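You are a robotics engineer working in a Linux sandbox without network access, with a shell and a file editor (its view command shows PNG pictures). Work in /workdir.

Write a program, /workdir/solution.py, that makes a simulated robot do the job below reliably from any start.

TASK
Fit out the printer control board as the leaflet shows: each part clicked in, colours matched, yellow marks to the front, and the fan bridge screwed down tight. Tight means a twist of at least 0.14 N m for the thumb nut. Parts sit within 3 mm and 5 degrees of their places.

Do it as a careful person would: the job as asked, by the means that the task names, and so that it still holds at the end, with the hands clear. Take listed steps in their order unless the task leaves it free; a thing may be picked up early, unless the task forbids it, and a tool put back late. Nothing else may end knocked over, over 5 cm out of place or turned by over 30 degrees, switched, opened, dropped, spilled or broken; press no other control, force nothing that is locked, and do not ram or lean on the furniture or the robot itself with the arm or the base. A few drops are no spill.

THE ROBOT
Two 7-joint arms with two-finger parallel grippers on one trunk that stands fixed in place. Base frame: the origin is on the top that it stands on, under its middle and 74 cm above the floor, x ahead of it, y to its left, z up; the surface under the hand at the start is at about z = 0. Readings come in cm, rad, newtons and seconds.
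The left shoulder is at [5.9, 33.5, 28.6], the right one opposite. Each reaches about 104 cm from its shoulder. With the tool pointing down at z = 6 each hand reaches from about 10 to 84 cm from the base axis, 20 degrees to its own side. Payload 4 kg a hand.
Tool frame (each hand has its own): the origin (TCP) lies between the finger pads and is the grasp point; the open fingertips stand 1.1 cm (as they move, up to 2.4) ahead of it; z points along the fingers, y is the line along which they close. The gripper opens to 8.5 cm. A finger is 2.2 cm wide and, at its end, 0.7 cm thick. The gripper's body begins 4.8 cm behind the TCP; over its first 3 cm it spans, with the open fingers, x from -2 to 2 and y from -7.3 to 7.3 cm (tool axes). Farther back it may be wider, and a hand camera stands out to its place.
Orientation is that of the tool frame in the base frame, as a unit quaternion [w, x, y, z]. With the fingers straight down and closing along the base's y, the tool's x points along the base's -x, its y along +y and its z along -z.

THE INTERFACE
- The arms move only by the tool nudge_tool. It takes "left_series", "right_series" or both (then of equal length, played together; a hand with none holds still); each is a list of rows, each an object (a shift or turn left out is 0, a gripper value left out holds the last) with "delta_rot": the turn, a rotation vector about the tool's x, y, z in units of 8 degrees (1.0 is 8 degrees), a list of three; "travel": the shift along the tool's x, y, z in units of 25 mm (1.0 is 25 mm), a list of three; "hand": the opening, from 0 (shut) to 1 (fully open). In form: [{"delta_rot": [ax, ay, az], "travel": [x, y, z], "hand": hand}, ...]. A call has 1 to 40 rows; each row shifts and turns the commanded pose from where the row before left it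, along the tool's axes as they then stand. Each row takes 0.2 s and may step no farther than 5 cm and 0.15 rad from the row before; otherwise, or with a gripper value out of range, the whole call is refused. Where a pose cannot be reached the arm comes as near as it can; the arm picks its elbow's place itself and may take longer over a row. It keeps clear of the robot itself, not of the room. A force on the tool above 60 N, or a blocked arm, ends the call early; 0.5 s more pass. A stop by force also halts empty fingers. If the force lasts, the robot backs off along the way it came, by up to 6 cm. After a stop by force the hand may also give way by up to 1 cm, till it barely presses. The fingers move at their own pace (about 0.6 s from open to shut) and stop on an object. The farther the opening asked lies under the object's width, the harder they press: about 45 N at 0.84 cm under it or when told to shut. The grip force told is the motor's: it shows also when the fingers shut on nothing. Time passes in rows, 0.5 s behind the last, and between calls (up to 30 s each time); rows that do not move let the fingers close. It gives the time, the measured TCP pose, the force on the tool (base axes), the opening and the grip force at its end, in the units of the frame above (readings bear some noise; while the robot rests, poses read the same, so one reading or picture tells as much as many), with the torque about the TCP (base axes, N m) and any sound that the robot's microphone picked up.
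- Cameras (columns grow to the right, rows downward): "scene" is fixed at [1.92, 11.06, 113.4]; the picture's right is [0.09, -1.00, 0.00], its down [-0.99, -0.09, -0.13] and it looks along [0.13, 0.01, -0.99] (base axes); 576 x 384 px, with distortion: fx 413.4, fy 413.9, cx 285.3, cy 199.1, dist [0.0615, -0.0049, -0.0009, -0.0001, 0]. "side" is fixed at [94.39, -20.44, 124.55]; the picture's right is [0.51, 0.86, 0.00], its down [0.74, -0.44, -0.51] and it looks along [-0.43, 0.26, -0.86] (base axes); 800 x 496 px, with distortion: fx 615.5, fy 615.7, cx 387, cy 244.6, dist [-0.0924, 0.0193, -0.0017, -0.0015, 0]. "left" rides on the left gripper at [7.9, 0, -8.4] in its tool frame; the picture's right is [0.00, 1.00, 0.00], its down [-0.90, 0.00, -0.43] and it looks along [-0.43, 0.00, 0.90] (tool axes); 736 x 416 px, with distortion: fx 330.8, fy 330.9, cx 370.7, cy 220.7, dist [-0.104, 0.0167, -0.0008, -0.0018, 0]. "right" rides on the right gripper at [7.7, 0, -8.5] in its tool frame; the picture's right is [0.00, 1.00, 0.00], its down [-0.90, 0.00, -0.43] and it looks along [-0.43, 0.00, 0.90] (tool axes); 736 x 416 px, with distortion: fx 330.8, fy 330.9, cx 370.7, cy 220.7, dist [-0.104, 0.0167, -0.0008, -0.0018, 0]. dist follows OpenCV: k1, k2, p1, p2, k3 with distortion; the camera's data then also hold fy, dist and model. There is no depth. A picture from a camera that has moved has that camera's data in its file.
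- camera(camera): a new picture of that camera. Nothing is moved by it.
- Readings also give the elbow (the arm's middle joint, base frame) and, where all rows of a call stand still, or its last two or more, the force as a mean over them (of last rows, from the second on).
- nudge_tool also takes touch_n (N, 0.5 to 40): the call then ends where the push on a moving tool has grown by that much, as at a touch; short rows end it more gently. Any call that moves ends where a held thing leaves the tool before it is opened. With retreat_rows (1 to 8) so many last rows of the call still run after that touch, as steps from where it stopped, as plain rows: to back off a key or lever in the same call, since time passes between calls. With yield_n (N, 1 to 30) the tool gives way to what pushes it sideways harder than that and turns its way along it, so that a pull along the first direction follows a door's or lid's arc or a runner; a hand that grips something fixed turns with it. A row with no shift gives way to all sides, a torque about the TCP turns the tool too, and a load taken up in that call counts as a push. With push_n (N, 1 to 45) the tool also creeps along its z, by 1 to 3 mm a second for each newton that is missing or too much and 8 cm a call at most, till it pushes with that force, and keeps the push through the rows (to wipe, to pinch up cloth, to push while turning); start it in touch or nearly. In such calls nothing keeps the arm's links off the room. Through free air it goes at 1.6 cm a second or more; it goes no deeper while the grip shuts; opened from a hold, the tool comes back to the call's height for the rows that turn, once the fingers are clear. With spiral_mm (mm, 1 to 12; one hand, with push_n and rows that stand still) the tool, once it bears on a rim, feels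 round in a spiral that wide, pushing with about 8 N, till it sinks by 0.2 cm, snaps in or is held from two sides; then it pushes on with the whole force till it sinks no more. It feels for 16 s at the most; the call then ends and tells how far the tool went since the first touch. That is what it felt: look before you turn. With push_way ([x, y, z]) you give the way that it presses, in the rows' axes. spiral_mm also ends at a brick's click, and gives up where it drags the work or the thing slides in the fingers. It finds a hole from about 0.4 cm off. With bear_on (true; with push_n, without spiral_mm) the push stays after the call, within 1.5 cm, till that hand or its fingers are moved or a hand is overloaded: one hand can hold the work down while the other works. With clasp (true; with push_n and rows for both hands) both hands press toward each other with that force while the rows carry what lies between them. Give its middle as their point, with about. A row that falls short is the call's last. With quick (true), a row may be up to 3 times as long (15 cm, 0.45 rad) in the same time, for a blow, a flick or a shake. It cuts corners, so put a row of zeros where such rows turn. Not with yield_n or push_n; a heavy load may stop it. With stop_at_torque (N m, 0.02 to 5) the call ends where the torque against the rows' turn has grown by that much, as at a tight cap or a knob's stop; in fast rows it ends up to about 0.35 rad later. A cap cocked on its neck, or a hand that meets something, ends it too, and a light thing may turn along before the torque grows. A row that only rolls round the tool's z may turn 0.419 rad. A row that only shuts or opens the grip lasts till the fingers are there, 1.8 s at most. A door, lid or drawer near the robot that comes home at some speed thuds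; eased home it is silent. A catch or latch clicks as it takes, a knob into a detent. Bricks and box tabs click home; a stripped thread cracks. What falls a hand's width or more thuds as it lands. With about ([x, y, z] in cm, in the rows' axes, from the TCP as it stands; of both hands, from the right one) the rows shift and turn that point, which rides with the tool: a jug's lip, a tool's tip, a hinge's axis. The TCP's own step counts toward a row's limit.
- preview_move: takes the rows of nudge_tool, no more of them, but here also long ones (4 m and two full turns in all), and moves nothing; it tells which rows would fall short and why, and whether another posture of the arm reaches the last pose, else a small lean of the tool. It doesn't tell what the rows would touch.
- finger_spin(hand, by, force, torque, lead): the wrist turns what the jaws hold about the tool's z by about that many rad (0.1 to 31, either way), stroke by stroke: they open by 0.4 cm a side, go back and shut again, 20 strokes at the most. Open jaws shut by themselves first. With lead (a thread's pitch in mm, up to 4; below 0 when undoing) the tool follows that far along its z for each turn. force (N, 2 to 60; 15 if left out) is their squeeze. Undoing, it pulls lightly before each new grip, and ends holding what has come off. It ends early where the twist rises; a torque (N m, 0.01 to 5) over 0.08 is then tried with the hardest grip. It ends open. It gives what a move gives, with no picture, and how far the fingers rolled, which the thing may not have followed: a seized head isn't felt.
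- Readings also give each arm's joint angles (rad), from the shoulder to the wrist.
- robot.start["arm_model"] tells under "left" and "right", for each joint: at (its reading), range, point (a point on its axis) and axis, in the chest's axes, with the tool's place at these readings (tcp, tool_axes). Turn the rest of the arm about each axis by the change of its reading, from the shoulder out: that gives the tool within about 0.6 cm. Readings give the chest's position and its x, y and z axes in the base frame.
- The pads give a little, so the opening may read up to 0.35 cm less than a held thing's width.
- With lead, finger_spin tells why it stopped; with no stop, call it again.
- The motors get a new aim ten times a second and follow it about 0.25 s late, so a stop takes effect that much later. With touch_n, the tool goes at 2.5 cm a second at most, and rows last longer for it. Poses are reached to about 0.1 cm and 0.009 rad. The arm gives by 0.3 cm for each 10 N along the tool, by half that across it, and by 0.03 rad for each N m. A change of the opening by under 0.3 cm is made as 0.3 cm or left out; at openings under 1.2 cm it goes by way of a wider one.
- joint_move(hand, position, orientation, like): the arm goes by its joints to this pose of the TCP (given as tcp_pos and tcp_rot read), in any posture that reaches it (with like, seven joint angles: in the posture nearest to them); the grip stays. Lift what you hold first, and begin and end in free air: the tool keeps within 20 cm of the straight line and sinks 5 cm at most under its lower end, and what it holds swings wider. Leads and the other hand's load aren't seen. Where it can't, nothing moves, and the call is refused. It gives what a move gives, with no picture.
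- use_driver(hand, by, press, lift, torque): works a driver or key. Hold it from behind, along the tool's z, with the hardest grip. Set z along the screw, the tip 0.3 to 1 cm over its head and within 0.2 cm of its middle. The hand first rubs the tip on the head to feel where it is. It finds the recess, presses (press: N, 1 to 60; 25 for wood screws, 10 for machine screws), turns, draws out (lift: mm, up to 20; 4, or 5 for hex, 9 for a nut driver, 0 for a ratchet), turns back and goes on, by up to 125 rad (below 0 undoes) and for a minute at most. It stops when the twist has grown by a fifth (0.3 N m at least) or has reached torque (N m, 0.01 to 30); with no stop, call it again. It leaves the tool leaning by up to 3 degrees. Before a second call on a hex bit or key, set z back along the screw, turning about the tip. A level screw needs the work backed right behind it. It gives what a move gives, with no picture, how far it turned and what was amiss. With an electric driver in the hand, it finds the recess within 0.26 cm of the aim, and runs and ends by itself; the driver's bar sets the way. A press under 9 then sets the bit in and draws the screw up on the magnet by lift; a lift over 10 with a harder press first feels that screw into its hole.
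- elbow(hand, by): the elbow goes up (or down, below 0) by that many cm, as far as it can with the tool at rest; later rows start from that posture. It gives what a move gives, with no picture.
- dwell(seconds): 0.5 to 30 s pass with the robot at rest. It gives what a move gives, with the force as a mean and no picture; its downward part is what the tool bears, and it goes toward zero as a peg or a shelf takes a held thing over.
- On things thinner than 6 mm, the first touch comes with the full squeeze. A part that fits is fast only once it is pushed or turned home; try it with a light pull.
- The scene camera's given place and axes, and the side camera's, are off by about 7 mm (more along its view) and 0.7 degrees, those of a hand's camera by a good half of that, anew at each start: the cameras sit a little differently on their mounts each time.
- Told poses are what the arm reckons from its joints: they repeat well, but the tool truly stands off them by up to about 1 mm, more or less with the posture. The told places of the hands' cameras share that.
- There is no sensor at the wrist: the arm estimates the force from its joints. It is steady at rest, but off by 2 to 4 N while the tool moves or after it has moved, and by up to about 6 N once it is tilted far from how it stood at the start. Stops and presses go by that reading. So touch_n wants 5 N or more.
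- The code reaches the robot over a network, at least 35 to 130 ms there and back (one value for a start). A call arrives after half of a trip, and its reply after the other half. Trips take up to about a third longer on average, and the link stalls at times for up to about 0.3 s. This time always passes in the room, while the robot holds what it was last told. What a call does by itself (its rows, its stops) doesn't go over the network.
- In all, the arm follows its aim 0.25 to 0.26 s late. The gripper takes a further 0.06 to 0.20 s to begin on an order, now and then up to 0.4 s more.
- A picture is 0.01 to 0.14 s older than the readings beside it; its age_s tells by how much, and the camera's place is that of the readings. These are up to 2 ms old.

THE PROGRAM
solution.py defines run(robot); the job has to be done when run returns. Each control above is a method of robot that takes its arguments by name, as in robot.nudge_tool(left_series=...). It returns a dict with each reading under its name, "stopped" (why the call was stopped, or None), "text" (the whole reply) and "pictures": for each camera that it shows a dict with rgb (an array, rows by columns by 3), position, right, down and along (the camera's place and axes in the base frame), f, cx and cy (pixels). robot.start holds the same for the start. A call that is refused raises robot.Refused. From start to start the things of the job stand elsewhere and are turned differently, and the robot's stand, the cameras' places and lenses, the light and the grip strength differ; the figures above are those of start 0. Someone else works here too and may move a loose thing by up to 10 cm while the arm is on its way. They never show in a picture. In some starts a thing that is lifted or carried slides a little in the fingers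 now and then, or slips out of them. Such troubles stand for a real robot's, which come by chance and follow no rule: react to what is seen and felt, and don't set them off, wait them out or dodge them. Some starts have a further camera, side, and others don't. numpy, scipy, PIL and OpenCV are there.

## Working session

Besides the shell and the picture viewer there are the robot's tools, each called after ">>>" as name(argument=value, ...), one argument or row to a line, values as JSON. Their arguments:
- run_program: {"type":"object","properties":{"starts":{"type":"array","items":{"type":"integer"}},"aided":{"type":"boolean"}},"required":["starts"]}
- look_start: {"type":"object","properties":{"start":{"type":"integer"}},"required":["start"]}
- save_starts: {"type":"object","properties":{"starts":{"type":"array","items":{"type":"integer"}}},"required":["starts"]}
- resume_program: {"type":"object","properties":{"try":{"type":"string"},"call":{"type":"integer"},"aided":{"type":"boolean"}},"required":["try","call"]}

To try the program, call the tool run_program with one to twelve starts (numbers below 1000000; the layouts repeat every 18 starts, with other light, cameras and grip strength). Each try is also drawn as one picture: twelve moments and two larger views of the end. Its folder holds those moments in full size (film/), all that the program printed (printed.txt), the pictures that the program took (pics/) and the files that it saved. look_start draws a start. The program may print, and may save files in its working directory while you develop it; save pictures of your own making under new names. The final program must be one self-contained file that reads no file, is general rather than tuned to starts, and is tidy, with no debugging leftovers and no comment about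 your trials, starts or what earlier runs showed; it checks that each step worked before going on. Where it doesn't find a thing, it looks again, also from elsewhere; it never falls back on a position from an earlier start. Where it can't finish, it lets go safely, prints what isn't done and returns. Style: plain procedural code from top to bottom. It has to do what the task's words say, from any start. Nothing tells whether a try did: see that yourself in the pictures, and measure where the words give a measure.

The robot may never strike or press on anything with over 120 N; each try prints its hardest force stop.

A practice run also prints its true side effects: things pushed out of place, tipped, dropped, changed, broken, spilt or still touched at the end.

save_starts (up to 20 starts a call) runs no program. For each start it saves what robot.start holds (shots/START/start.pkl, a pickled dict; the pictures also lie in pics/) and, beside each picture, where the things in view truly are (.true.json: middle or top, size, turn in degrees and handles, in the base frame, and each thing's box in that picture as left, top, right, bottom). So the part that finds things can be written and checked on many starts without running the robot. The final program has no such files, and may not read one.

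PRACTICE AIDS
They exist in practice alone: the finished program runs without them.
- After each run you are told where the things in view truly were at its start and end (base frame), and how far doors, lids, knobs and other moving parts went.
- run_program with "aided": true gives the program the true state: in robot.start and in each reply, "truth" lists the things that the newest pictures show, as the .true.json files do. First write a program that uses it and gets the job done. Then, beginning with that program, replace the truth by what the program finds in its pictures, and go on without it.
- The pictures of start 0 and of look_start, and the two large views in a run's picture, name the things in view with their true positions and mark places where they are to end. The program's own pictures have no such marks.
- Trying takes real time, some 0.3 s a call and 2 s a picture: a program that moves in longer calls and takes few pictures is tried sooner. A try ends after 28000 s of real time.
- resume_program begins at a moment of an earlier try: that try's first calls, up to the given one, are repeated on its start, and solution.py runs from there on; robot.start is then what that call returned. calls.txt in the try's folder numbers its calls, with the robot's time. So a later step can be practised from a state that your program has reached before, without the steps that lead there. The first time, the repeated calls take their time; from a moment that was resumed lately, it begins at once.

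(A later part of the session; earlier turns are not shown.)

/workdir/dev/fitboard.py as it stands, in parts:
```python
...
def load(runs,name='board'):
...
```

>>> resume_program(
  try="012_start54",
  call=169,
  aided=true,
)

```text
start 54: the program ran to its end; ended at 540 s after 46 calls; force stops 0; side effects: none; picture: runs/013_start54/film.png
truly, at the start (base frame, cm): orange spacer middle [9.9, -9.0, 1.7], turned -46.0 degrees; orange spacer middle [35.5, -29.7, 1.7], turned -54.0 degrees; fan bridge middle [51.7, -19.7, 1.0], turned -174.0 degrees; purple stepper driver middle [28.7, 39.9, 0.7], turned -85.0 degrees; red stepper driver middle [22.5, 31.4, 0.7], turned 31.0 degrees; blue stepper driver middle [23.6, 53.4, 0.7], turned 174.0 degrees; white stepper driver middle [42.2, 58.7, 0.7], turned 171.0 degrees; processor module middle [43.0, 34.4, 0.7], turned 71.0 degrees; black relay middle [19.3, 37.4, 0.8], turned 89.0 degrees; red fuse middle [41.2, -5.7, 0.2], turned -112.0 degrees; blue fuse middle [24.1, 10.4, 0.2], turned -107.0 degrees; green terminal block middle [20.1, -7.3, 0.7], turned -75.0 degrees; orange terminal block middle [21.4, 4.9, 0.7], turned 142.0 degrees; thumb nut middle [28.1, -19.1, 1.3], turned -165.0 degrees; thumb nut middle [12.1, -16.1, 0.7], turned 65.0 degrees; cone insert middle [43.3, 69.5, 2.2], turned 90.0 degrees
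truly, at the end (base frame, cm): orange spacer middle [39.1, 23.2, 3.3], turned -11.0 degrees; fan bridge middle [39.1, 13.9, 5.7], turned -90.0 degrees; purple stepper driver middle [28.7, 39.9, 0.7], turned -85.0 degrees; red stepper driver middle [22.5, 31.4, 0.7], turned 31.0 degrees; blue stepper driver middle [23.6, 53.4, 0.7], turned 174.0 degrees; white stepper driver middle [42.2, 58.7, 0.7], turned 171.0 degrees; processor module middle [43.0, 34.4, 0.7], turned 71.0 degrees; black relay middle [19.3, 37.4, 0.8], turned 89.0 degrees; red fuse middle [41.2, -5.7, 0.2], turned -112.0 degrees; blue fuse middle [24.1, 10.4, 0.2], turned -107.0 degrees; green terminal block middle [20.1, -7.3, 0.7], turned -75.0 degrees; orange terminal block middle [21.4, 4.9, 0.7], turned 142.0 degrees; thumb nut middle [28.1, -19.1, 1.3], turned -165.0 degrees; thumb nut middle [39.1, 23.2, 6.0], turned 132.0 degrees; leaflet middle [58.5, 14.9, 13.3], turned -89.0 degrees; white parts holder middle [32.4, -12.6, 0.9], turned -87.0 degrees
```

```bash
cd /workdir/runs/013_start54; cut -c1-900 log.txt; cat calls.txt | tail -20 | cut -c1-250
```

```text
[ 299| 302] ==== left thumb nut
[ 306| 313]    looked right 2 [ 12.18 -16.11   0.66] tilt 0.65 colours 2.84 edges 0.52
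[ 306| 316]    pick plan left value 6.74 hold 0.83 bite 0.91 direct 5.00 pass 0.00 w 2.15 3.25 lean 0.65 jaw [-0.71 -0.71  0.  ] way [ 0.  0. -1.] 4
[ 323| 329]    before grip [-0.13  0.02 -0.  ] 3.06 0.52
[ 328| 333]    grip left 2.03 for 2.15
[ 331| 338]    in hand [ 0.05 -0.   -0.01] [-0.02 -0.04 -0.  ] colours 3.08 edges 0.67 [4.4  4.08]
[ 331| 338]    seat room 0.33 32
[ 335| 345]    board seen [ 0.05 -0.07 -0.01] [ 0.   -0.   -0.19] 0.38
[ 340| 350]    reply {'stopped': "stopped in row 7 (left hand): the force on the tool changed by as much as was asked; the commanded pose now lies on the row's line, as far along as the tool got"}
[ 341| 352]     touch [-0.01  0.07  0.62] [0.3 0.6 1. ] [-0.09, 0.36, -0.12] 2.03 -0.88 [([39.1, 23.2, 6.6], 157.0, 0)]
[ 349| 360]    reply {'stopped': 'stopped in row 5 (left hand): it sank and bears again, or is held from two sides; the commanded pose is now the measured one', 'the left tool went since the first touch': [0.0, -0.01, -0.06]}
[ 350| 362]       push 8 {'spiral_mm': 3} sank 0.03 [0.3 0.8 1.3]
[ 350| 364]     spiral [0.   0.07 0.57] [0.3 0.8 1.3] [-0.09, 0.36, -0.12] 2.03 -0.90 [([39.1, 23.2, 6.6], 157.0, 0)]
[ 352| 368]     roll [-0.02  0.11  0.54] [-1.6  1.5  5.8] [-0.05, 0.27, -0.17] 2.03 -0.16 [([39.1, 23.2, 6.6], 102.0, 0)]
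[ 353| 369]    reply {'stopped': 'stopped in row 3 (left hand): the torque grew by the amount asked; the commanded pose is now the measured one'}
[ 355| 372]     roll [-0.01  0.1   0.54] [ 0.5 -0.6  0.5] [0.01, 0.12, 0.02] 2.03 -0.06 [([39.1, 23.2, 6.6], 94.0, 0)]
[ 376| 392]    reply {'fingers rolled': 6.283, 'strokes': 3}
[ 376| 394]     spin [0.03 0.09 0.48] [0.6 0.7 1.4] [-0.03, 0.24, -0.2] 3.17 2.33 [([39.1, 23.2, 6.5], 94.0, 0)]
[ 376| 394] clock: 376.4
left_tcp_pos: [39.11, 23.21, 8.63]
left_tcp_rot: [0.004, 0.161, 0.987, 0.008]
left_contact_force: [0.6, 0.7, 1.4]
left_mean force: [0.51, 0.63, 1.33]
left_wrist_torque: [-0.03, 0.24, -0.2]
left_finger_gap: 3.17
left_gripper_force: 0.1
left_joint angles: [-0.36, 0.663, -0.944, 2.133, 0.831, 0.768, 2.332]
left_elbow: [29.6, 42.7, 62.11]
right_tcp_pos: [30.17, -64.98, 29.83]
right_tcp_rot: [0.0, 0.708, -0.706, 0.0]
right_contact_force: [2.1, -0.3, 0.9]
right_mean force: [2.09, -0.33, 0.85]
right_wrist_torque: [-0.04, 0.34, -0.04]
right_finger_gap: 5.31
right_gripper_force: 0.0
right_joint angles: [-0.675, 0.237, 0.321, 1.621, -0.079, 1.295, -0.557]
right_elbow: [13.5, -39.79, 69.4]
chest position: [0.01, -0.01, 28.57]
chest axes: [[1.0, 0.0, 0.0], [0.0, 1.0, 0.0], [0.0, 0.0, 1.0]]
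fingers rolled: 6.283
strokes: 3
[ 407| 423]    reply {'fingers rolled': 6.283, 'strokes': 3}
[ 407| 425]     spin [0.   0.08 0.35] [-0.1  0.9  0.7] [-0.21, 0.17, -0.29] 3.17 2.31 [([39.1, 23.2, 6.4], 94.0, 0)]
[ 439| 455]    reply {'fingers rolled': 6.283, 'strokes': 3}
[ 439| 457]     spin [0.05 0.09 0.28] [0.7 1.2 0.5] [-0.2, 0.28, -0.14] 3.17 2.31 [([39.1, 23.2, 6.3], 95.0, 0)]
[ 470| 491]    reply {'fingers rolled': 6.283, 'strokes': 3}
[ 470| 493]     spin [0.05 0.09 0.25] [0.4 1.1 0.4] [-0.17, 0.15, -0.09] 3.17 2.29 [([39.1, 23.2, 6.2], 95.0, 0)]
[ 500| 528]    reply {'fingers rolled': 6.283, 'strokes': 3}
[ 500| 530]     spin [0.06 0.08 0.14] [-0.5  0.1  0.6] [0.07, -0.03, -0.11] 3.17 2.29 [([39.1, 23.2, 6.1], 95.0, 0)]
[ 539| 576]    reply {'stopped': 'the twist at the wrist rose to the torque asked for', 'fingers rolled': 5.498, 'strokes': 4}
[ 539| 578]     spin [0.01 0.11 0.06] [-0.2  1.6  0.7] [-0.12, 0.3, -0.17] 3.17 1.16 [([39.1, 23.2, 6.0], 132.0, 0)]
[ 539| 578] clock: 538.6
left_tcp_pos: [39.09, 23.23, 8.21]
left_tcp_rot: [0.006, -0.54, 0.842, -0.003]
left_contact_force: [-0.2, 1.6, 0.7]
left_mean force: [-0.16, 1.66, 0.72]
left_wrist_torque: [-0.12, 0.3, -0.17]
left_finger_gap: 3.17
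left_gripper_force: 0.1
left_joint angles: [-0.15, 0.536, -0.592, 2.15, 0.55, 0.59, 1.159]
left_elbow: [26.9, 36.8, 64.9]
right_tcp_pos: [30.17, -64.98, 29.83]
right_tcp_rot: [0.0, 0.708, -0.706, 0.0]
right_contact_force: [2.0, -0.5, 1.0]
right_mean force: [1.97, -0.5, 1.02]
right_wrist_torque: [0.02, 0.28, -0.03]
right_finger_gap: 5.31
right_gripper_force: 0.0
right_joint angles: [-0.675, 0.237, 0.323, 1.621, -0.079, 1.295, -0.555]
right_elbow: [13.5, -39.79, 69.4]
chest position: [0.01, -0.01, 28.57]
chest axes: [[1.0, 0.0, 0.0], [0.0, 1.0, 0.0], [0.0, 0.0, 1.0]]
fingers rolled: 5.498
strokes: 4
stopped: the twist at the wrist rose to the torque asked for
[ 540| 579] saved after_13 calls 0
[ 540| 579] cpu 10.65
196 350.2 s dwell
197 350.3 s camera
198 352.3 s nudge_tool
199 352.4 s camera
200 353.4 s nudge_tool
201 354.6 s dwell
202 354.6 s camera
203 376.4 s finger_spin
204 376.4 s camera
205 407.4 s finger_spin
206 407.5 s camera
207 438.6 s finger_spin
208 438.7 s camera
209 469.6 s finger_spin
210 469.6 s camera
211 500.3 s finger_spin
212 500.3 s camera
213 538.6 s finger_spin
214 538.6 s camera
215 540.0 s nudge_tool
```

```bash
cd /workdir/dev; sed -n 138,170p src/60_grips.py
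```

```text
        corners = tip_corners(part.place @ grips.tools[fits], grips.width[fits])
        grips.direct[fits] *= room_clearance([(BOARD, pose())], corners, np.zeros(8), False) > 0.14
    bins = np.c_[grips.tools[:, :3, 1:3].reshape(-1, 6) * 20, grips.tools[:, :3, 3] / 0.28].round()
    grips = select(grips, np.unique(np.concatenate([best_of_each(bins, grips.value + bonus, count) for bonus, count in (
        (0, 300), (grips.direct, 100), (grips.passing, 300))])))
    tools = frame @ grips.tools
    rooms = [np.minimum.reduce([hand_clearance(tools @ shift(z=-back), grips.width + more, things, False) for back in (0, 1.2, 2.5)])
             for more in (1.1, 0.5)]
    grips.opening = grips.width + np.where(rooms[0] > 0.12, 1.1, 0.5)
    room = np.minimum(np.where(rooms[0] > 0.12, rooms[0], rooms[1]), hand_clearance(tools, grips.width, things, False))
    fits = grips.direct > 0
    grips.direct[fits] *= fitting_room(cell, part, grips.tools[fits], grips.width[fits]).max(1, initial=-9) > 0.1
    grips.value += np.maximum(grips.direct, grips.passing) + 0.8 * np.minimum(room, 0.4) - 0.4 * (rooms[0] <= 0.12)
    return select(grips, (room > 0.04) & (hand_clearance(tools, grips.opening, []) > 0.04))


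def plan_pick(cell, part, favourite):
    """The best ways to pick a part up, as (hand, posture before the grip, tool in the part's frame, width, opening)."""
    grips = picking_grips(cell, part)
    for tool in part.failed_grips:
        grips.value -= 2.0 * (angle_between(grips.tools[:, :3, :3], tool[:3, :3]) < 0.3)
    grips = select(grips, best_of_each((grips.tools[:, :3, 1:3].reshape(-1, 6) * 20).round(), grips.value, 30))
    tools, choices = part.frame @ grips.tools, []
    for hand in cell.hands if len(tools) else []:
        runs = np.stack([tools @ shift(z=-3), tools], 1)
        index, joints = reaches(hand, runs, obstacles(cell, part), HAND_BALLS, 0.3)
        values = grips.value[index] - 0.06 * effort(hand, joints) - 0.3 * (hand is not favourite)
        values += 0.04 * min(hand.side * part.frame[1, 3] + 10, 0)
        choices += [(values[k], hand, joints[k], grips.tools[index[k]], grips.width[index[k]], grips.opening[index[k]])
                    for k in best_of_each(index, values, 4)]
    choices.sort(key=lambda choice: -choice[0])
    if choices: k = [t is choices[0][3] or np.allclose(t, choices[0][3]) for t in grips.tools].index(True); log("   pick plan", choices[0][1].name, "value", choices[0][0], "hold", grips.hold[k], "bite", grips.bite[k], "direct", grips.direct[k], "pass", grips.passing[k], "w", grips.width[k], grips.opening[k], "lean", np.arccos(min(1, -tools[k][2, 2])) / DEG, "jaw", grips.tools[k][:3, 1], "way", grips.tools[k][:3, 2], len(choices))  #DBG
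    return [choice[1:] for choice in choices]
```

```bash
cd /workdir/runs/013_start54; ls; ls pics | tail -5; python3 - <<'E'
import pickle
f=open('dump.pkl','rb'); last=None
while True:
    try: n,t,o=pickle.load(f)
    except EOFError: break
    if n=='view': last=o
for t in last['truth']: print(t)
E
```

```text
after_13.pkl
calls.txt
dump.pkl
film
film.png
log.txt
pics
printed.txt
solution.py
244_left.png
247_left.json
247_left.png
250_left.json
250_left.png
{'name': 'orange spacer', 'centre': [39.1, 4.8, 3.3], 'size': [1.3, 1.3, 3.4], 'yaw': 44.0, 'tilt': 0, 'foot_top_z': [1.6, 5.0]}
{'name': 'orange spacer', 'centre': [39.1, 23.2, 3.3], 'size': [1.3, 1.3, 3.4], 'yaw': -11.0, 'tilt': 0, 'foot_top_z': [1.6, 5.0]}
{'name': 'fan bridge', 'centre': [39.1, 13.9, 5.7], 'size': [20.6, 4.4, 1.4], 'yaw': -90.0, 'tilt': 0, 'foot_top_z': [5.0, 6.4]}
{'name': 'purple stepper driver', 'centre': [28.7, 39.9, 0.7], 'size': [1.5, 2.0, 2.3], 'yaw': -85.0, 'tilt': 103, 'foot_top_z': [-0.3, 1.7]}
{'name': 'red stepper driver', 'centre': [22.5, 31.4, 0.7], 'size': [1.5, 2.0, 2.3], 'yaw': 31.0, 'tilt': 103, 'foot_top_z': [-0.3, 1.7]}
{'name': 'blue stepper driver', 'centre': [23.6, 53.4, 0.7], 'size': [1.5, 2.0, 2.3], 'yaw': 174.0, 'tilt': 103, 'foot_top_z': [-0.3, 1.7]}
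{'name': 'white stepper driver', 'centre': [42.2, 58.7, 0.7], 'size': [1.5, 2.0, 2.3], 'yaw': 171.0, 'tilt': 103, 'foot_top_z': [-0.3, 1.7]}
{'name': 'processor module', 'centre': [43.0, 34.4, 0.7], 'size': [1.8, 4.5, 1.3], 'yaw': 71.0, 'tilt': 0, 'foot_top_z': [0.0, 1.3]}
{'name': 'black relay', 'centre': [19.3, 37.4, 0.8], 'size': [1.6, 2.0, 2.2], 'yaw': 89.0, 'tilt': 90, 'foot_top_z': [0.0, 1.6]}
{'name': 'red fuse', 'centre': [41.2, -5.7, 0.2], 'size': [1.9, 0.5, 2.0], 'yaw': -112.0, 'tilt': 87, 'foot_top_z': [-0.1, 0.5]}
{'name': 'blue fuse', 'centre': [24.1, 10.4, 0.2], 'size': [1.9, 0.5, 2.0], 'yaw': -107.0, 'tilt': 87, 'foot_top_z': [-0.1, 0.5]}
{'name': 'green terminal block', 'centre': [20.1, -7.3, 0.7], 'size': [2.0, 1.4, 2.2], 'yaw': -75.0, 'tilt': 90, 'foot_top_z': [0.0, 1.4]}
{'name': 'orange terminal block', 'centre': [21.4, 4.9, 0.7], 'size': [1.5, 1.4, 2.2], 'yaw': 142.0, 'tilt': 90, 'foot_top_z': [0.0, 1.4]}
{'name': 'thumb nut', 'centre': [28.1, -19.1, 1.3], 'size': [2.2, 2.2, 1.3], 'yaw': -165.0, 'tilt': 0, 'foot_top_z': [0.6, 1.9]}
{'name': 'thumb nut', 'centre': [39.1, 23.2, 6.0], 'size': [2.2, 2.2, 1.3], 'yaw': 132.0, 'tilt': 0, 'foot_top_z': [5.4, 6.7]}
{'name': 'leaflet', 'centre': [58.5, 14.9, 13.3], 'size': [42.0, 19.3, 26.5], 'yaw': -89.0, 'tilt': 0, 'foot_top_z': [0.0, 26.5]}
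```

View /workdir/runs/013_start54/film.png

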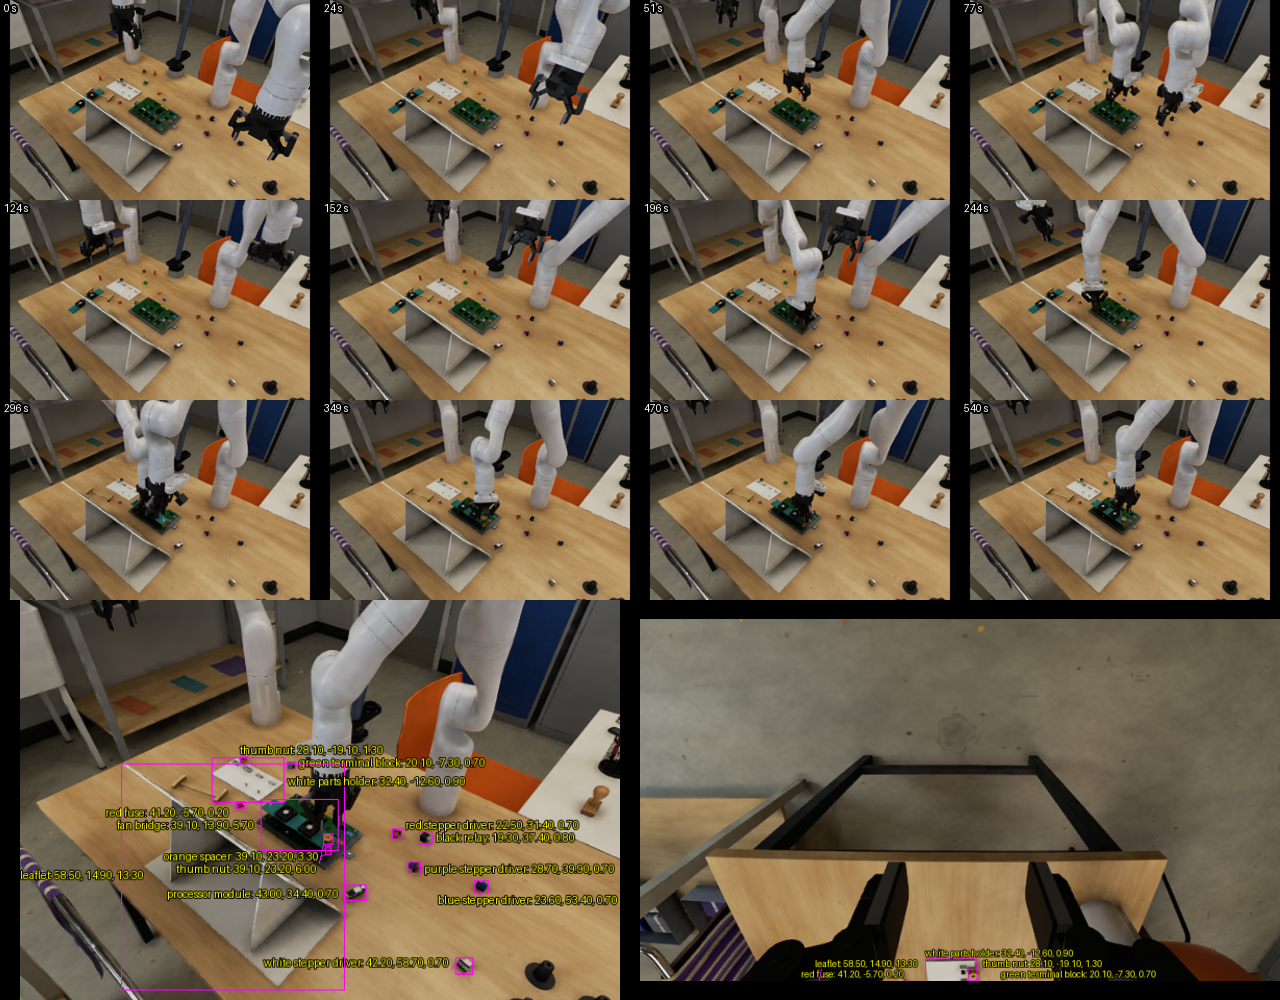

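```bash
cd /workdir/dev; grep -n "STUD_TOP" src/*.py | head -5; cat src/22_parts.py src/21_models.py; cat ed.py lg.sh build.py t_part.py
```

```text
src/21_models.py:5:STUD_TOP = 4.75
src/21_models.py:24:                   rod("vague", side * 9.2, 3.8, 0, STUD_TOP, 0.5), rod("vague", side * 12.7, 0, -0.95, -0.65, 0.95)]
src/80_fit.py:11:    return STUD_TOP - part.place[2, 3] if on_studs(part) else -bounds(part.thing)[0][2]


def driver_shape(paint):
    solids = [box(paint, 0, 0, 0.25, 0.41, 1.52, 2.04), box(paint, 0, 0.25, 0.41, 1.7, 0.92, 1.2),
              box("yellow", 0, -0.84, 0.41, 0.43, 1.0, 0.3)]
    for x in (-0.635, 0.635):
        solids += [box("black", x, 0, 0, 0.25, 0.25, 2.04), box("pins", x, 0, -0.6, 0, 0.07, 1.85)]
    return shape(solids)


def relay_shape():
    return shape([box("black", 0, 0, 0, 1.6, 1.58, 1.99), box("yellow", 0, -0.78, 1.6, 1.62, 1.4, 0.3),
                  box("vague", 0, 0.15, 1.6, 1.61, 1.3, 1.0)] +
                 [box("metal", x, 0, -0.63, 0, 0.06, 1.0) for x in (-0.505, 0.505)])


def processor_shape():
    solids = [box("navy", 0, 0, 0.25, 0.41, 1.8, 4.4), box("yellow", 0, -2.0, 0.41, 0.43, 1.2, 0.3),
              box("metal", 0, 0.6, 0.41, 0.68, 1.18, 1.53), box("metal", 0, 1.92, 0.41, 0.66, 0.7, 0.65)]
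    for x in (-0.762, 0.762):
        solids += [box("black", x, 0, 0, 0.25, 0.25, 3.81), box("pins", x, 0, -0.6, 0, 0.07, 3.63),
                   box("vague", x, 0, 0.41, 0.45, 0.16, 3.7)]
    return shape(solids)


def fuse_shape(paint):
    return shape([box(paint, 0, 0, 0, 1.12, 1.85, 0.38), box(paint, 0, 0, 1.12, 1.3, 1.91, 0.51)] +
                 [box("metal", x, 0, -0.64, 0, 0.5, 0.07) for x in (-0.46, 0.46)])


def terminal_shape(paint, width):
    return shape([box(paint, 0, 0, 0, 1.39, width, 1.4), box(paint, 0, 0, -0.81, 0, width - 0.18, 0.6),
                  box("yellow", 0, -0.52, 1.39, 1.41, width - 0.2, 0.27),
                  box("vague", 0, 0.1, 1.39, 1.4, width - 0.25, 0.35)])


def spacer_shape():
    return shape([rod("orange", 0, 0, 0, 3.4, 1.3), rod("hole", 0, 0, -0.003, 3.403, 0.65)])


def nut_shape():
    return shape([rod("brass", 0, 0, 0.4, 1.3, 2.15), rod("brass", 0, 0, 0, 0.4, 1.16),
                  rod("hole", 0, 0, -0.003, 1.303, 0.63)])


def bridge_shape():
    solids = [box("teal", 0, 0, 0, 0.4, 20.6, 4.4)]
    for side in (-1, 1):
        solids += [box("black", side * 3.8, 0, 0.4, 1.4, 4, 4), rod("white", side * 3.8, 0, 1.4, 1.41, 1.3),
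                   rod("hole", side * 9.2, 0, -0.003, 0.403, 0.74)]
    return shape(solids)


BOARD_HEIGHT = 1.6
SOCKET_TOP = 0.82
STUD_TOP = 4.75
DRIVER_PLACES = {"purple": -5.7, "red": -1.9, "blue": 1.9, "white": 5.7}


def board_shape():
    solids = [box("board", 0, 0, -0.16, 0, 21, 13), box("vague", 0, 0, -0.95, -0.16, 20, 12),
              box("grey", 0, 0, -BOARD_HEIGHT, -0.95, 23, 14.6), box("vague", 0, 0, -BOARD_HEIGHT, -0.952, 27.4, 2.4),
              box("yellow", -1.4, -5.95, 0, 0.004, 4.6, 0.8),
              box("vague", 3.4, -4.8, 0, 1.0, 2.3, 1.06), box("vague", 7.8, -4.8, 0, 1.002, 1.52, 0.8),
              box("orange", 7.8, -4.8, 0, 1.0, 1.78, 1.06)]
    for colour, x in DRIVER_PLACES.items():
        solids += [box("black", x + side * 0.64, 3.8, 0, SOCKET_TOP, 0.48, 2.27) for side in (-1, 1)]
        solids += [box("white" if colour == "white" else "vague", x, 1.9, 0, 0.004, 2.0, 1.1),
                   rod("black", x, 5.8, 0, 0.71, 0.55), rod("white", x, 5.8, 0.71, 0.72, 0.55)]
    for side in (-1, 1):
        solids += [box("black", -1.4 + side * 0.762, -2.2, 0, SOCKET_TOP, 0.49, 4.03),
                   box("black", 3.0 + side * 0.505, -0.8, 0, SOCKET_TOP, 0.56, 1.48),
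                   box("black", -7.2, -2.6 + side * 1.8, 0, SOCKET_TOP, 2.0, 0.65),
                   box("vague", -9.2, -2.6 + side * 1.8, 0, 0.004, 2.0, 1.1),
                   rod("vague", side * 9.2, 3.8, 0, STUD_TOP, 0.5), rod("vague", side * 12.7, 0, -0.95, -0.65, 0.95)]
    solids += [box("black", x, y, 0, 0.1, width, depth) for x, y, width, depth in (
        (-4.4, 0.2, 0.6, 0.5), (-4.4, -2.2, 0.8, 1.4), (6.2, 0.4, 1.0, 0.4), (7.8, -1.2, 1.2, 1.2))]
    return shape(solids)


def holder_shape():
    solids = [box("white", 0, 0, 0, 0.58, 19, 10)] + [rod("white", x, 2.6, 0.58, 1.8, 0.5) for x in (-7.15, -2.38)]
    for x, width, depth, height in ((-7.15, 2.2, 0.82, 1.25), (-2.38, 2.2, 0.82, 1.25),
                                    (2.4, 2.58, 1.36, 1.46), (7.12, 2.0, 1.36, 1.46)):
        solids += [box("white", x, -2.6, 0.58, height, width, depth),
                   box("grey", x, -2.6, 0.58, height + 0.003, width - 0.42, depth - 0.42)]
    return shape(solids)


BOARD, HOLDER = board_shape(), holder_shape()
TABLE = shape([box("wood", 0, 0, -5, 0, 900, 900)])
REST = shape([box("pale", 0, 0, 0, 0.4, 13, 1.1)] + [box("pale", x, 0, 0, 1.38, 1, 5.2) for x in (-7, 7)])
LEAFLET = shape([box("paper", 0, 0.2, 0, 29, 42, 0.4)])
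LEAFLET_FOOT = shape([box("paper", 0, 9.65, 0, 0.5, 42, 19.3)] +
                     [box("paper", 0, 10.5 + 0.3 * z, z, z + 4, 34, 15 - 0.6 * z) for z in (0, 4, 8, 12)])
LEAFLET_LEAN = pose(turn(-29.4 * DEG * X), (0, 0, 0.6))
def sub(f,a,b,n=1):
    f='/workdir/dev/src/'+f; s=open(f).read(); assert s.count(a)>=1,(f,a); open(f,'w').write(s.replace(a,b) if n==0 else s.replace(a,b,n))
def between(f,start,end,new):
    f='/workdir/dev/src/'+f; s=open(f).read(); i=s.index(start); j=s.index(end,i+1) if end else len(s); open(f,'w').write(s[:i]+new+s[j:])
#!/bin/bash
# lg.sh run_dir [from-pattern] [n]
sed -n "/${2:-saved studied}/,\$p" /workdir/runs/$1/log.txt | grep -v "push clock\|saved\|seat room" | sed "s/; the commanded pose[^'\"]*//; s/stopped in row [0-9]* ([a-z]* hand): //; s/the \(left\|right\) tool went since the first touch/went/; s/  */ /g; s/|[ 0-9]*\]/]/" | cut -c1-${W:-170} | head -${3:-80}
import glob,sys,re
def source(debug=True,upto='99'):
    out=[]
    for f in sorted(glob.glob('/workdir/dev/src/*.py')):
        n=f.split('/')[-1]
        if n[:2]>upto: continue
        if 'dbg' in n and not debug: continue
        for l in open(f):
            if '#DBG' in l and not debug: continue
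            out.append(l)
    return ''.join(out)
WRAP='''
_run = run
def run(robot):
    try: _run(robot)
    except Exception:
        import traceback; log(traceback.format_exc()); print('CRASH', traceback.format_exc().splitlines()[-1][:150])
    log('cpu', time.process_time())
'''
if __name__=='__main__':
    a=sys.argv[1:]
    s=source('final' not in a)
    for x in a:
        if x.endswith('.py'): s+='\n'+open(x).read()
    if 'final' not in a: s+=WRAP
    open('/workdir/solution.py','w').write(s)
    compile(s,'solution.py','exec'); print(len(s.splitlines()),'lines')
def run(robot):
    start=int(os.getcwd().split('start')[-1])
    cell=make_cell(robot); study_table(cell); save_cell(cell,'studied')
    parts=cell.parts[10:] if start in (54,55) else cell.parts[:10]
    for part in parts:
        if not fit_part(cell,part): log('GAVE UP'); break
        save_cell(cell,'after_%d'%cell.parts.index(part))
```

```bash
cd /workdir/dev; cat src/40_arm.py src/34_locate.py src/35_scene.py
```

```text
# ---------------------------------------------------------------- the arms

FULL_GAP = 8.5
ARM_BALLS = [(1, 1, 3, 0.0, 7.0)] + [(1, 1, 3, t, 6.3) for t in (0.12, 0.24, 0.36, 0.48)] + \
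    [(2, 1, 3, t, 6.0) for t in (0.6, 0.73, 0.86)] + [(3, 3, 5, 0.0, 7.2)] + \
    [(3, 3, 5, t, 5.6) for t in (0.17, 0.33)] + [(4, 3, 5, t, 4.9) for t in (0.47, 0.6, 0.73, 0.86)] + \
    [(5, 5, 6, 0.0, 5.9), (5, 5, 6, 0.25, 5.2), (5, 5, 6, 0.5, 4.4), (6, 5, 6, 0.75, 4.4)]
UPPER_ARM, WRIST = 7, 15
HAND_BALLS = np.array([(0, 0, -14.8, 4.4), (0, 0, -12, 4.4), (0, 1.9, -8.3, 2.9), (0, -1.9, -8.3, 2.9),
                       (0, 0, -6.2, 2.3), (8.1, 0, -9.6, 2.6), (5.4, 0, -11, 1.5), (-4.1, 0, -9, 2.1),
                       (-4.1, 0, -10.9, 2.1)] + [(5.5, y, -14.8, 2.6) for y in (-3, -1, 1, 3)])


def make_hand(name, start):
    model = start["arm_model"][name]
    chest = pose(np.array(start["chest axes"], float).T, np.array(start["chest position"], float))
    points = carry(chest, np.array(model["point"], float))
    link, first, last, share, radius = (np.array(column) for column in zip(*ARM_BALLS))
    tool_axes = Rotation.from_matrix(np.array(model["tool_axes"], float).T).as_matrix()
    return Record(name=name, axes=unit(np.array(model["axis"], float)) @ chest[:3, :3].T, points=points,
                  at=np.array(model["at"], float), limits=np.array(model["range"], float).T,
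                  home=chest @ pose(tool_axes, np.array(model["tcp"], float)), side=np.sign(points[0, 1]),
                  ball_link=link, ball_radius=radius,
                  ball_home=points[first] + share[:, None] * (points[last] - points[first]),
                  mount=np.zeros(6), gains=[], held=None)


def link_frames(hand, joints):
    rots = turn(hand.axes * (joints - hand.at)[..., None])
    steps = pose(rots, hand.points - (rots @ hand.points[..., None])[..., 0])
    return np.stack(list(itertools.accumulate(np.swapaxes(steps, 0, 1), np.matmul)), 1)


def tool_at(hand, joints):
    return link_frames(hand, np.atleast_2d(joints))[:, 6] @ hand.home


def strain(hand, joints):
    """How near each joint is to an end of its range: 0 when far, -1 or 1 at the lower or upper end."""
    zone = np.array([0.8, 0.5, 0.8, 0.4, 0.8, 0.4, 0.6])
    return np.clip(1 - (hand.limits[1] - joints) / zone, 0, 2) - np.clip(1 - (joints - hand.limits[0]) / zone, 0, 2)


def solve_arm(hand, targets, seeds, rounds=12, wrap=False):
    """Joint angles near the seeds that put the tool at the targets, and whether they do."""
    joints = np.array(seeds, float)
    for step in range(rounds + 1):
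        frames = link_frames(hand, joints)
        tool = frames[:, 6] @ hand.home
        error = np.c_[(targets[:, :3, 3] - tool[:, :3, 3]) / 30,
                      turn_vector(targets[:, :3, :3] @ np.swapaxes(tool[:, :3, :3], 1, 2))]
        size = np.linalg.norm(error, axis=1, keepdims=True)
        if step == rounds:
            return joints, (size[:, 0] < 0.004) & (np.abs(strain(hand, joints)).max(1) < 0.85)
        axes = (frames[..., :3, :3] @ hand.axes[..., None])[..., 0]
        points = (frames[..., :3, :3] @ hand.points[..., None])[..., 0] + frames[..., :3, 3]
        slope = np.concatenate([np.cross(axes, tool[:, None, :3, 3] - points) / 30, axes], 2)
        ease = -0.2 * strain(hand, joints) * (step < rounds - 3)
        want = error * np.minimum(1, 0.8 / (size + 1e-9)) - (ease[:, None] @ slope)[:, 0]
        square = np.swapaxes(slope, 1, 2) @ slope + (1e-4 + 0.03 * np.minimum(size, 1))[..., None] * np.eye(6)
        joints = joints + ease + (slope @ np.linalg.solve(square, want[..., None]))[..., 0]
        if wrap:
            joints[:, ::2] = (joints[:, ::2] + np.pi) % (2 * np.pi) - np.pi
        joints[:, 1::2] = np.clip(joints[:, 1::2], *hand.limits[:, 1::2])


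def postures(hand, targets, kinds=4):
    """Several postures for each target: the target's index and the joint angles of each."""
    if not hasattr(hand, "seeds"):
        random = np.random.default_rng(0)
        seeds = random.uniform([-2.6, -0.5, -1.6, 0.3, -2.2, -1.9, 0], [2.6, 1.5, 1.6, 2.5, 2.2, 1.9, 0], (30000, 7))
        frames = link_frames(hand, seeds)
        hand.seeds = seeds[carry(frames[:, 2], hand.points[3:4])[:, 0, 2] > 45]
        hand.seed_tools = tool_at(hand, hand.seeds)
    keys = [np.c_[t[:, :3, 3] - 31 * t[:, :3, 2], 25 * t[:, :3, 2]] for t in (targets, hand.seed_tools)]
    apart = (keys[1] ** 2).sum(1) - 2 * keys[0] @ keys[1].T + 25 * (hand.seeds[:, [2, 4]] ** 2).sum(1)
    nearest = np.argpartition(apart, kinds - 1, axis=1)[:, :kinds - 1]
    seeds = np.concatenate([np.tile(hand.joints, (len(targets), 1, 1)), hand.seeds[nearest]], 1).reshape(-1, 7)
    index = np.repeat(np.arange(len(targets)), kinds)
    rest = np.swapaxes(tool_at(hand, seeds)[:, :3, :3], 1, 2) @ targets[index, :3, :3]
    roll = np.arctan2(rest[:, 1, 0] - rest[:, 0, 1], rest[:, 0, 0] + rest[:, 1, 1])
    seeds[:, 6] += roll * np.sign(hand.axes[6] @ hand.home[:3, 2])
    joints, reached = solve_arm(hand, targets[index], seeds, 16, wrap=True)
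    return index[reached], joints[reached]


def hand_balls(gap, held=None):
    """Balls (x, y, z, radius) in the tool's frame that cover the hand and what it holds."""
    tip, face = finger_tip(gap), gap / 2
    finger = [(x, face + 0.35, tip - 0.35 - 0.6 * k, 0.35) for x in (-0.75, -0.25, 0.25, 0.75) for k in range(6)]
    finger += [(x, face + y, tip, 0) for x in (-1.1, -0.37, 0.37, 1.1) for y in (0, 0.7)]
    finger += [(x, face + 0.95, tip - 1.0 - 0.7 * k, 0.4) for x in (-0.38, 0.38) for k in range(4)]
    finger += [(x, face + y, tip - z, r) for x in (-0.7, 0.7)
               for y, z, r in ((0.9, 4.5, 1.1), (2.3, 4.9, 1.1), (0.3, 6.5, 1.4))]
    finger += [(0, (face + 2.6) * (1 - t) + 5.6 * t, (tip - 5) * (1 - t) - 6.8 * t, 1.9) for t in (0.35, 0.7, 1)]
    balls = [HAND_BALLS, finger, np.array(finger) * [1, -1, 1, 1]]
    if held is not None:
        thing, in_hand = held
        balls.append(np.c_[carry(in_hand, hull_points(thing)), np.full(len(hull_points(thing)), 0.05)])
    return np.concatenate(balls)


def hull_points(thing):
    """A few points spread over the thing's edges."""
    if "hull" not in thing.cache:
        solid, place, _ = edge_points(thing, 50 * X, 0.25)
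        points = thing.middle[solid] + thing.half[solid] * place
        chosen = list(np.unique((points @ sphere_points(40).T).argmax(0)))
        apart = np.linalg.norm(points[:, None] - points[chosen], axis=2).min(1)
        while apart.max() > 0.5 and len(chosen) < 70:
            chosen.append(apart.argmax())
            apart = np.minimum(apart, np.linalg.norm(points - points[chosen[-1]], axis=1))
        thing.cache["hull"] = points[chosen]
    return thing.cache["hull"]


def load_of(hand):
    return None if hand.held is None else (hand.held.thing, hand.held.in_hand)


def arm_balls(hand, joints, balls):
    """Middles (postures x balls x 3) and radii of the balls that cover the arm, then the hand."""
    frames = link_frames(hand, np.atleast_2d(joints))
    links = frames[:, hand.ball_link]
    middles = (links[..., :3, :3] @ hand.ball_home[..., None])[..., 0] + links[..., :3, 3]
    return (np.concatenate([middles, carry(frames[:, 6] @ hand.home, balls[:, :3])], 1),
            np.r_[hand.ball_radius, balls[:, 3]])


def room_clearance(things, middles, radii, table=True, limit=4.0):
    """The least distance (up to the limit) from each set of balls to the table and the things."""
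    flat, flat_radii = middles.reshape(-1, 3), np.tile(radii, len(middles))
    least = np.minimum(flat[:, 2] - flat_radii, limit) if table else np.full(len(flat), limit)
    lows = flat[:, 2] - flat_radii - least
    for thing, frame in things:
        low, high = bounds(thing)
        near = np.flatnonzero(lows < frame[2, 3] + np.maximum(frame[2, :3] * low, frame[2, :3] * high).sum())
        local = (flat[near] - frame[:3, 3]) @ frame[:3, :3]
        inside = (np.abs(local - (low + high) / 2) - (high - low) / 2).max(1) - flat_radii[near] < least[near]
        near = near[inside]
        if len(near):
            least[near] = np.minimum(least[near], distance_to(thing, local[inside]) - flat_radii[near])
    return least.reshape(len(middles), len(radii)).min(1)


def ball_clearance(middles, radii, others, other_radii):
    """The least distance between two sets of balls, set by set."""
    a, b = middles.astype(np.float32), others.astype(np.float32)
    square = (a * a).sum(2)[:, :, None] + (b * b).sum(2)[:, None] - 2 * a @ np.swapaxes(b, 1, 2)
    return (np.sqrt(np.maximum(square, 0)) - (radii[:, None] + other_radii).astype(np.float32)).min((1, 2))


def arm_clearance(hand, joints, balls, things, other_arm=None):
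    middles, radii = arm_balls(hand, joints, balls)
    own_foot = hand.points[0] + np.outer([-12, -8, -4, 0, 4, 8], Z)
    other_foot = own_foot * [1, -1, 1]
    least = np.minimum.reduce([
        room_clearance(things, middles[:, 2:], radii[2:]),
        ball_clearance(middles[:, WRIST:], radii[WRIST:], middles[:, :UPPER_ARM], radii[:UPPER_ARM]),
        ball_clearance(middles[:, WRIST:], radii[WRIST:], own_foot[None], np.full(6, 4.9)),
        ball_clearance(middles, radii, other_foot[None], np.linspace(4.9, 9, 6))])
    if other_arm is not None:
        least = np.minimum(least, ball_clearance(middles, radii, *other_arm))
    return least


def arm_shapes(hand):
    """Rods that stand for an arm's links where they hide things from a camera."""
    frames = link_frames(hand, hand.joints[None])[0]
    chain = [carry(frames[k], hand.points[k]) for k in (1, 3, 5)] + [carry(hand.tool, -12 * Z)]
    return [(shape([rod("vague", 0, 0, -4, np.linalg.norm(b - a) + 4, width)]), pose(turn_onto(Z, unit(b - a)), a))
            for a, b, width in zip(chain, chain[1:], (12, 10.5, 9))]


def middle_of(thing):
    return np.mean(bounds(thing), 0)


def turn_onto(a, b):
    """The least turn that takes one direction onto another."""
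    axis = np.cross(a, b)
    if np.linalg.norm(axis) < 1e-6:
        axis = 1e-9 * np.cross(a, np.eye(3)[np.abs(a).argmin()])
    return turn(unit(axis) * np.arccos(np.clip(a @ b, -1, 1)))


def resting_ways(thing):
    """The directions in the thing's frame that may point down when it rests on a level top."""
    if "ways" not in thing.cache:
        hull = ConvexHull(corners_of(thing))
        ways = []
        for normal in hull.equations[:, :3]:
            face = hull.simplices[hull.equations[:, :3] @ normal > 0.9999]
            plane = turn_onto(normal, Z)[:2].T
            outline = cv2.convexHull((hull.points[face.ravel()] @ plane).astype(np.float32))
            if cv2.pointPolygonTest(outline, tuple(middle_of(thing) @ plane), True) > 0.02 and \
                    all(normal @ way < 0.999 for way in ways):
                ways.append(normal)
        thing.cache["ways"] = np.array(ways)
    return thing.cache["ways"]


def corners_of(thing):
    square = np.array(list(itertools.product((-1, 1), repeat=3)))
    circle = np.array([(np.cos(a), np.sin(a), z) for a in np.arange(24) * np.pi / 12 for z in (-1, 1)])
    return np.concatenate([middle + half * (circle if is_round else square)
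                           for middle, half, is_round in zip(thing.middle, thing.half, thing.round)
                           if half[2] > 0.03])


def distinct(thing, frames, count):
    """The first few of the poses that differ from each other."""
    kept = []
    for frame in frames:
        if len(kept) < count and not any(is_like(thing, frame, other, 0.5, 0.45) for other in kept):
            kept.append(frame)
    return kept


def is_like(thing, a, b, distance, angle):
    """Whether two poses put a thing in the same place, a ring's turn about its axis aside."""
    along = abs(a[:3, 2] @ b[:3, 2]) if is_reversible(thing) else a[:3, 2] @ b[:3, 2]
    apart = np.arccos(np.clip(along, -1, 1)) if is_ring(thing) else angle_between(a[:3, :3], b[:3, :3])
    return apart < angle and np.linalg.norm(carry(a, middle_of(thing)) - carry(b, middle_of(thing))) < distance


def search_part(thing, views, centre, slack, known):
    """A few likely poses of a small thing near a point, by its colours alone, with their scores."""
    middle = middle_of(thing)
    radius = np.linalg.norm(bounds(thing)[1] - middle)
    closeups = [evidence(view, centre, radius + 1.5 * slack + 0.5, known) for view in views]
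    corners = corners_of(thing).astype(np.float32)

    def score(frames):
        sunk = np.maximum(-(frames[:, 2, :3].astype(np.float32) @ corners.T).min(1) - frames[:, 2, 3] - 0.1, 0)
        return region_score(thing, frames, closeups)[0] - 10 * sunk ** 2 * len(views)

    downs = np.array([-Z, Z, X, unit(X - Z)]) if is_ring(thing) else np.r_[np.eye(3), -np.eye(3)]
    rots = (yaws(14)[:, None] @ np.array([turn_onto(down, -Z) for down in downs])).reshape(-1, 3, 3)
    frames, values = climb(score, pose(rots, centre - rots @ middle), middle,
                           [0.6 * slack, 0.6 * slack, 0.4, 0.3, 0.3, 0.3], 8, 9, 10)
    return distinct(thing, frames[values > values[0] - 0.2 * abs(values[0]) - 0.1], 3), closeups


def settled(thing, frame, known):
    """The pose close by in which the thing rests on the level top under it, or None."""
    ways, middle = resting_ways(thing) @ frame[:3, :3].T, middle_of(thing)
    rot = turn_onto(ways[ways[:, 2].argmin()], -Z) @ frame[:3, :3]
    level = pose(rot, carry(frame, middle) - rot @ middle)
    above = carry(frame, middle) + 0.5 * Z
    top = above[2] - paint_along(TABLE, pose(), above, -Z[None], known)[0][0]
    drop = carry(level, corners_of(thing))[:, 2].min() - top
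    return shift(z=-drop) @ level if abs(drop) < 0.6 else None


def judge(thing, frame, matches, closeups):
    """How well a pose fits: its colours, for each unit of the area that the thing usually shows, and its edges."""
    usual = surface_of(thing)[2].sum(1).mean() * sum(c.weight * c.share for c in closeups)
    colours, edges = region_score(thing, frame[None], closeups)[0][0] / (usual + 1e-6), edge_agreement(matches, frame)
    return Record(frame=frame, matches=matches, colours=colours, edges=edges, value=colours + 1.5 * edges,
                  amount=colours * surface_of(thing)[2].sum(1).mean())


def edge_step(thing):
    return np.linalg.norm(np.subtract(*bounds(thing))) / 45 + 0.04


def polish(thing, frame, views, closeups, known):
    """The better of the free and the resting fit from a pose; a thing only stays askew where it leans on another."""
    step = edge_step(thing)
    free = judge(thing, *fit_edges(thing, frame, views, (4, 2, 2), step, known=known), closeups)
    level = settled(thing, free.frame, known)
    if level is None:
        return free
    resting = judge(thing, *fit_edges(thing, level, views, (4, 2, 2), step, FLAT * 0.5 + 1e-5, np.eye(3), known), closeups)
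    leans = room_clearance(known, carry(free.frame, hull_points(thing))[None], np.zeros(len(hull_points(thing))), False)
    resting.value += 0.2 if leans[0] < 0.3 else 0.8
    return max(free, resting, key=lambda fit: fit.value)


def half_turned(frame):
    return frame @ pose(turn(np.pi * Z))


def end_for_end(thing, frame):
    """The pose that is most easily taken for the given one."""
    return frame @ pose(turn(np.pi * X), 2 * middle_of(thing)) if is_ring(thing) else half_turned(frame)


def locate_part(thing, views, centre, slack, known, earlier):
    """The best fit of a small thing near a point, where it had an earlier pose."""
    guesses, closeups = search_part(thing, views, centre, slack, known)
    best = max((polish(thing, guess, views, closeups, known) for guess in guesses + [earlier]), key=lambda fit: fit.value)
    return max(best, polish(thing, end_for_end(thing, best.frame), views, closeups, known), key=lambda fit: fit.value)


HALF_TURN = np.arange(0, 180, 4) * DEG


def best_level_fit(thing, frames, views, known, lean=pose()):
    """Refine guesses for a thing that stands level by its edges. Gives the best and how well its edges agree."""
    fits = [(None, 0.0)]
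    for frame in frames:
        showing = best_views(views, frame[:3, 3], known, 6)
        frame, matches = fit_edges(thing, frame @ lean, showing, (7, 4, 2, 2), 0.4,
                                   FLAT * [1, 1, 0, 0, 0, 0.1] + 1e-5, np.eye(3), known)
        fits.append((frame @ inverse(lean), edge_agreement(matches, frame)))
    return max(fits, key=lambda fit: fit[1])


def find_board(views, evidence_map):
    """The board's pose to about a centimetre, or None."""
    found = [(100, None)]
    for frame in stamp(layer(evidence_map, "board"), BOARD, "board", HALF_TURN, 3):
        frame = shift(z=BOARD_HEIGHT) @ frame
        score = scorer(BOARD, best_views(views, frame[:3, 3], [], 4), frame[:3, 3], 18, [])
        frames, values = climb(score, np.array([frame, half_turned(frame)]), np.zeros(3), FLAT * [1, 1, 0, 0, 0, 0.05], 2)
        found.append((values[0], frames[0]))
    log("board", [round(f[0]) for f in found])  #DBG
    return max(found, key=lambda f: f[0])[1]


def find_leaflet(views, evidence_map, board):
    """The pose of the leaflet's foot, which stands behind the board and faces it."""
    front = shape([box("vague", 0, 4, 0, 0.5, 42, 8), box("open", 0, 14, 0, 0.5, 48, 12)])
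    behind = np.abs(carry(inverse(board), GRID) - 25 * Y).max(2) < 40
    angles = np.arctan2(board[1, 0], board[0, 0]) + np.arange(-12, 13, 1.5) * DEG
    frames = stamp(np.clip(layer(evidence_map, "vague"), -1, 1) * behind, front, "vague", angles, 2)
    return best_level_fit(LEAFLET, [f @ shift(x) for f in frames for x in (-0.8, 0, 0.8)], views, [], LEAFLET_LEAN)


def locate_bridge(thing, views, evidence_map, known):
    """The best fit of the fan bridge, which may lie askew on something, or None."""
    middle, fits = middle_of(thing), []
    for frame in stamp(layer(evidence_map, "teal"), thing, "teal", HALF_TURN, 1):
        views = best_views(views, carry(frame, middle), known, 5)
        closeups = [evidence(view, carry(frame, middle), 13, known) for view in views]
        starts = np.array([frame @ pose(turn(a * X), z * Z) for a in (-0.4, 0, 0.4) for z in (0.2, 1.4)])
        frames = climb(lambda f: region_score(thing, f, closeups)[0], starts, middle, [0.5] * 3 + [0.1, 0.1, 0.05], 3)[0]
        fits += [judge(thing, *fit_edges(thing, f, views, (5, 3, 2, 2), 0.25, known=known), closeups) for f in frames]
    return max(fits, key=lambda fit: fit.value, default=None)


def leftover(thing, frame, views, known):
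    """The area close around a fitted part, in its own usual area, that neither it nor the known things explain."""
    centre, radius = carry(frame, middle_of(thing)), np.linalg.norm(np.subtract(*bounds(thing))) / 2 + 0.9
    areas = [np.clip(evidence(v, centre, radius, known + [(thing, frame)]).gain[:, VAGUE] - 0.5, 0, 1).mean() for v in views]
    return np.median(areas) * 4 * radius ** 2 / surface_of(thing)[2].sum(1).mean()


def worth(thing, fit, views, known):
    """How convincing a fit is as a whole; the real part gets about 2 or more."""
    return fit.amount * (0.3 + fit.edges) * max(0.0, 1 - leftover(thing, fit.frame, views, known))


def find_parts(parts, views, evidence_map, known):
    """Give each of the small parts the best fitting place at which none of the others fits better."""
    found = []
    for thing in {id(p.thing): p.thing for p in parts}.values():
        main = PAINT_NAMES[thing.paint[0]]
        plain = main in ("white", "navy", "black")
        level = np.maximum(layer(evidence_map, main, "black" if plain else main), 0)
        level = cv2.GaussianBlur(level, (0, 0), 1.2) - 1.3 * cv2.GaussianBlur(level, (0, 0), 4)
        for cell in tops_of(level, 1.5, 12 if plain else 5):
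            showing = best_views(views, GRID[cell], known, 3)
            guesses, closeups = search_part(thing, showing, GRID[cell], 0.8, known) if showing else ([], [])
            if guesses and judge(thing, guesses[0], [], closeups).colours > 0.5 and \
                    leftover(thing, guesses[0], showing, known) < 1.2:
                fit = polish(thing, guesses[0], showing, closeups, known)
                doubts = sum(np.linalg.norm(carry(fit.frame, middle_of(thing)) - place) < 1.5
                             for part in parts if part.thing is thing for place in part.ruled_out)
                found.append((worth(thing, fit, showing, known) * 0.6 ** doubts, thing, fit.frame))
    for value, thing, frame in sorted(found, key=lambda f: -f[0]):
        waiting = [p for p in parts if p.thing is thing and p.frame is None]
        taken = any(np.linalg.norm(centre_of(p) - carry(frame, middle_of(thing))) < 1.1
                    for p in parts if p.frame is not None)
        log("   candidate", [p.name for p in parts if p.thing is thing][0], value, carry(frame, middle_of(thing)), "" if waiting and not taken else "spare") if value > 1.5 and not taken else None  #DBG
        if waiting and not taken and value > 1.5:
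            waiting[0].frame = frame


def centre_of(part):
    return carry(part.frame, middle_of(part.thing))


def find_clutter(views, evidence_map, known):
    """Whatever else stands on the table, as columns as high as no view sees the table through them."""
    foreign = layer(evidence_map, "vague") > 0.5
    for thing, frame in known:
        foreign[foreign] = distance_to(thing, carry(inverse(frame), GRID[foreign])) > 1.2
    heights = np.zeros(foreign.shape, np.float32)
    if foreign.any():
        columns = GRID[foreign][:, None] + np.outer(np.arange(0, 28, 1.5), Z)
        solid = np.ones(columns.shape[:2], bool)
        for view in views:
            pixel, depth = project(view, columns)
            odds = paint_odds(sample(view.image, pixel) * view.gain)
            solid &= ~(in_picture(view, pixel, depth, 1) & (odds[..., WOOD] > 2 * odds[..., VAGUE]))
        heights[foreign] = 1.5 * solid.cumprod(1).sum(1)
    heights *= cv2.morphologyEx(np.sign(heights), cv2.MORPH_OPEN, np.ones((3, 3)))
    heights, places = cv2.dilate(heights, np.ones((3, 3)))[1::3, 1::3], GRID[1::3, 1::3]
    count, labels = cv2.connectedComponents((heights > 0).astype(np.uint8))
    return [(shape([box("vague", x, y, 0, height + 0.8, 1.5, 1.5)
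                    for (x, y, _), height in zip(places[labels == k], heights[labels == k])]), pose())
            for k in range(1, count)]
```

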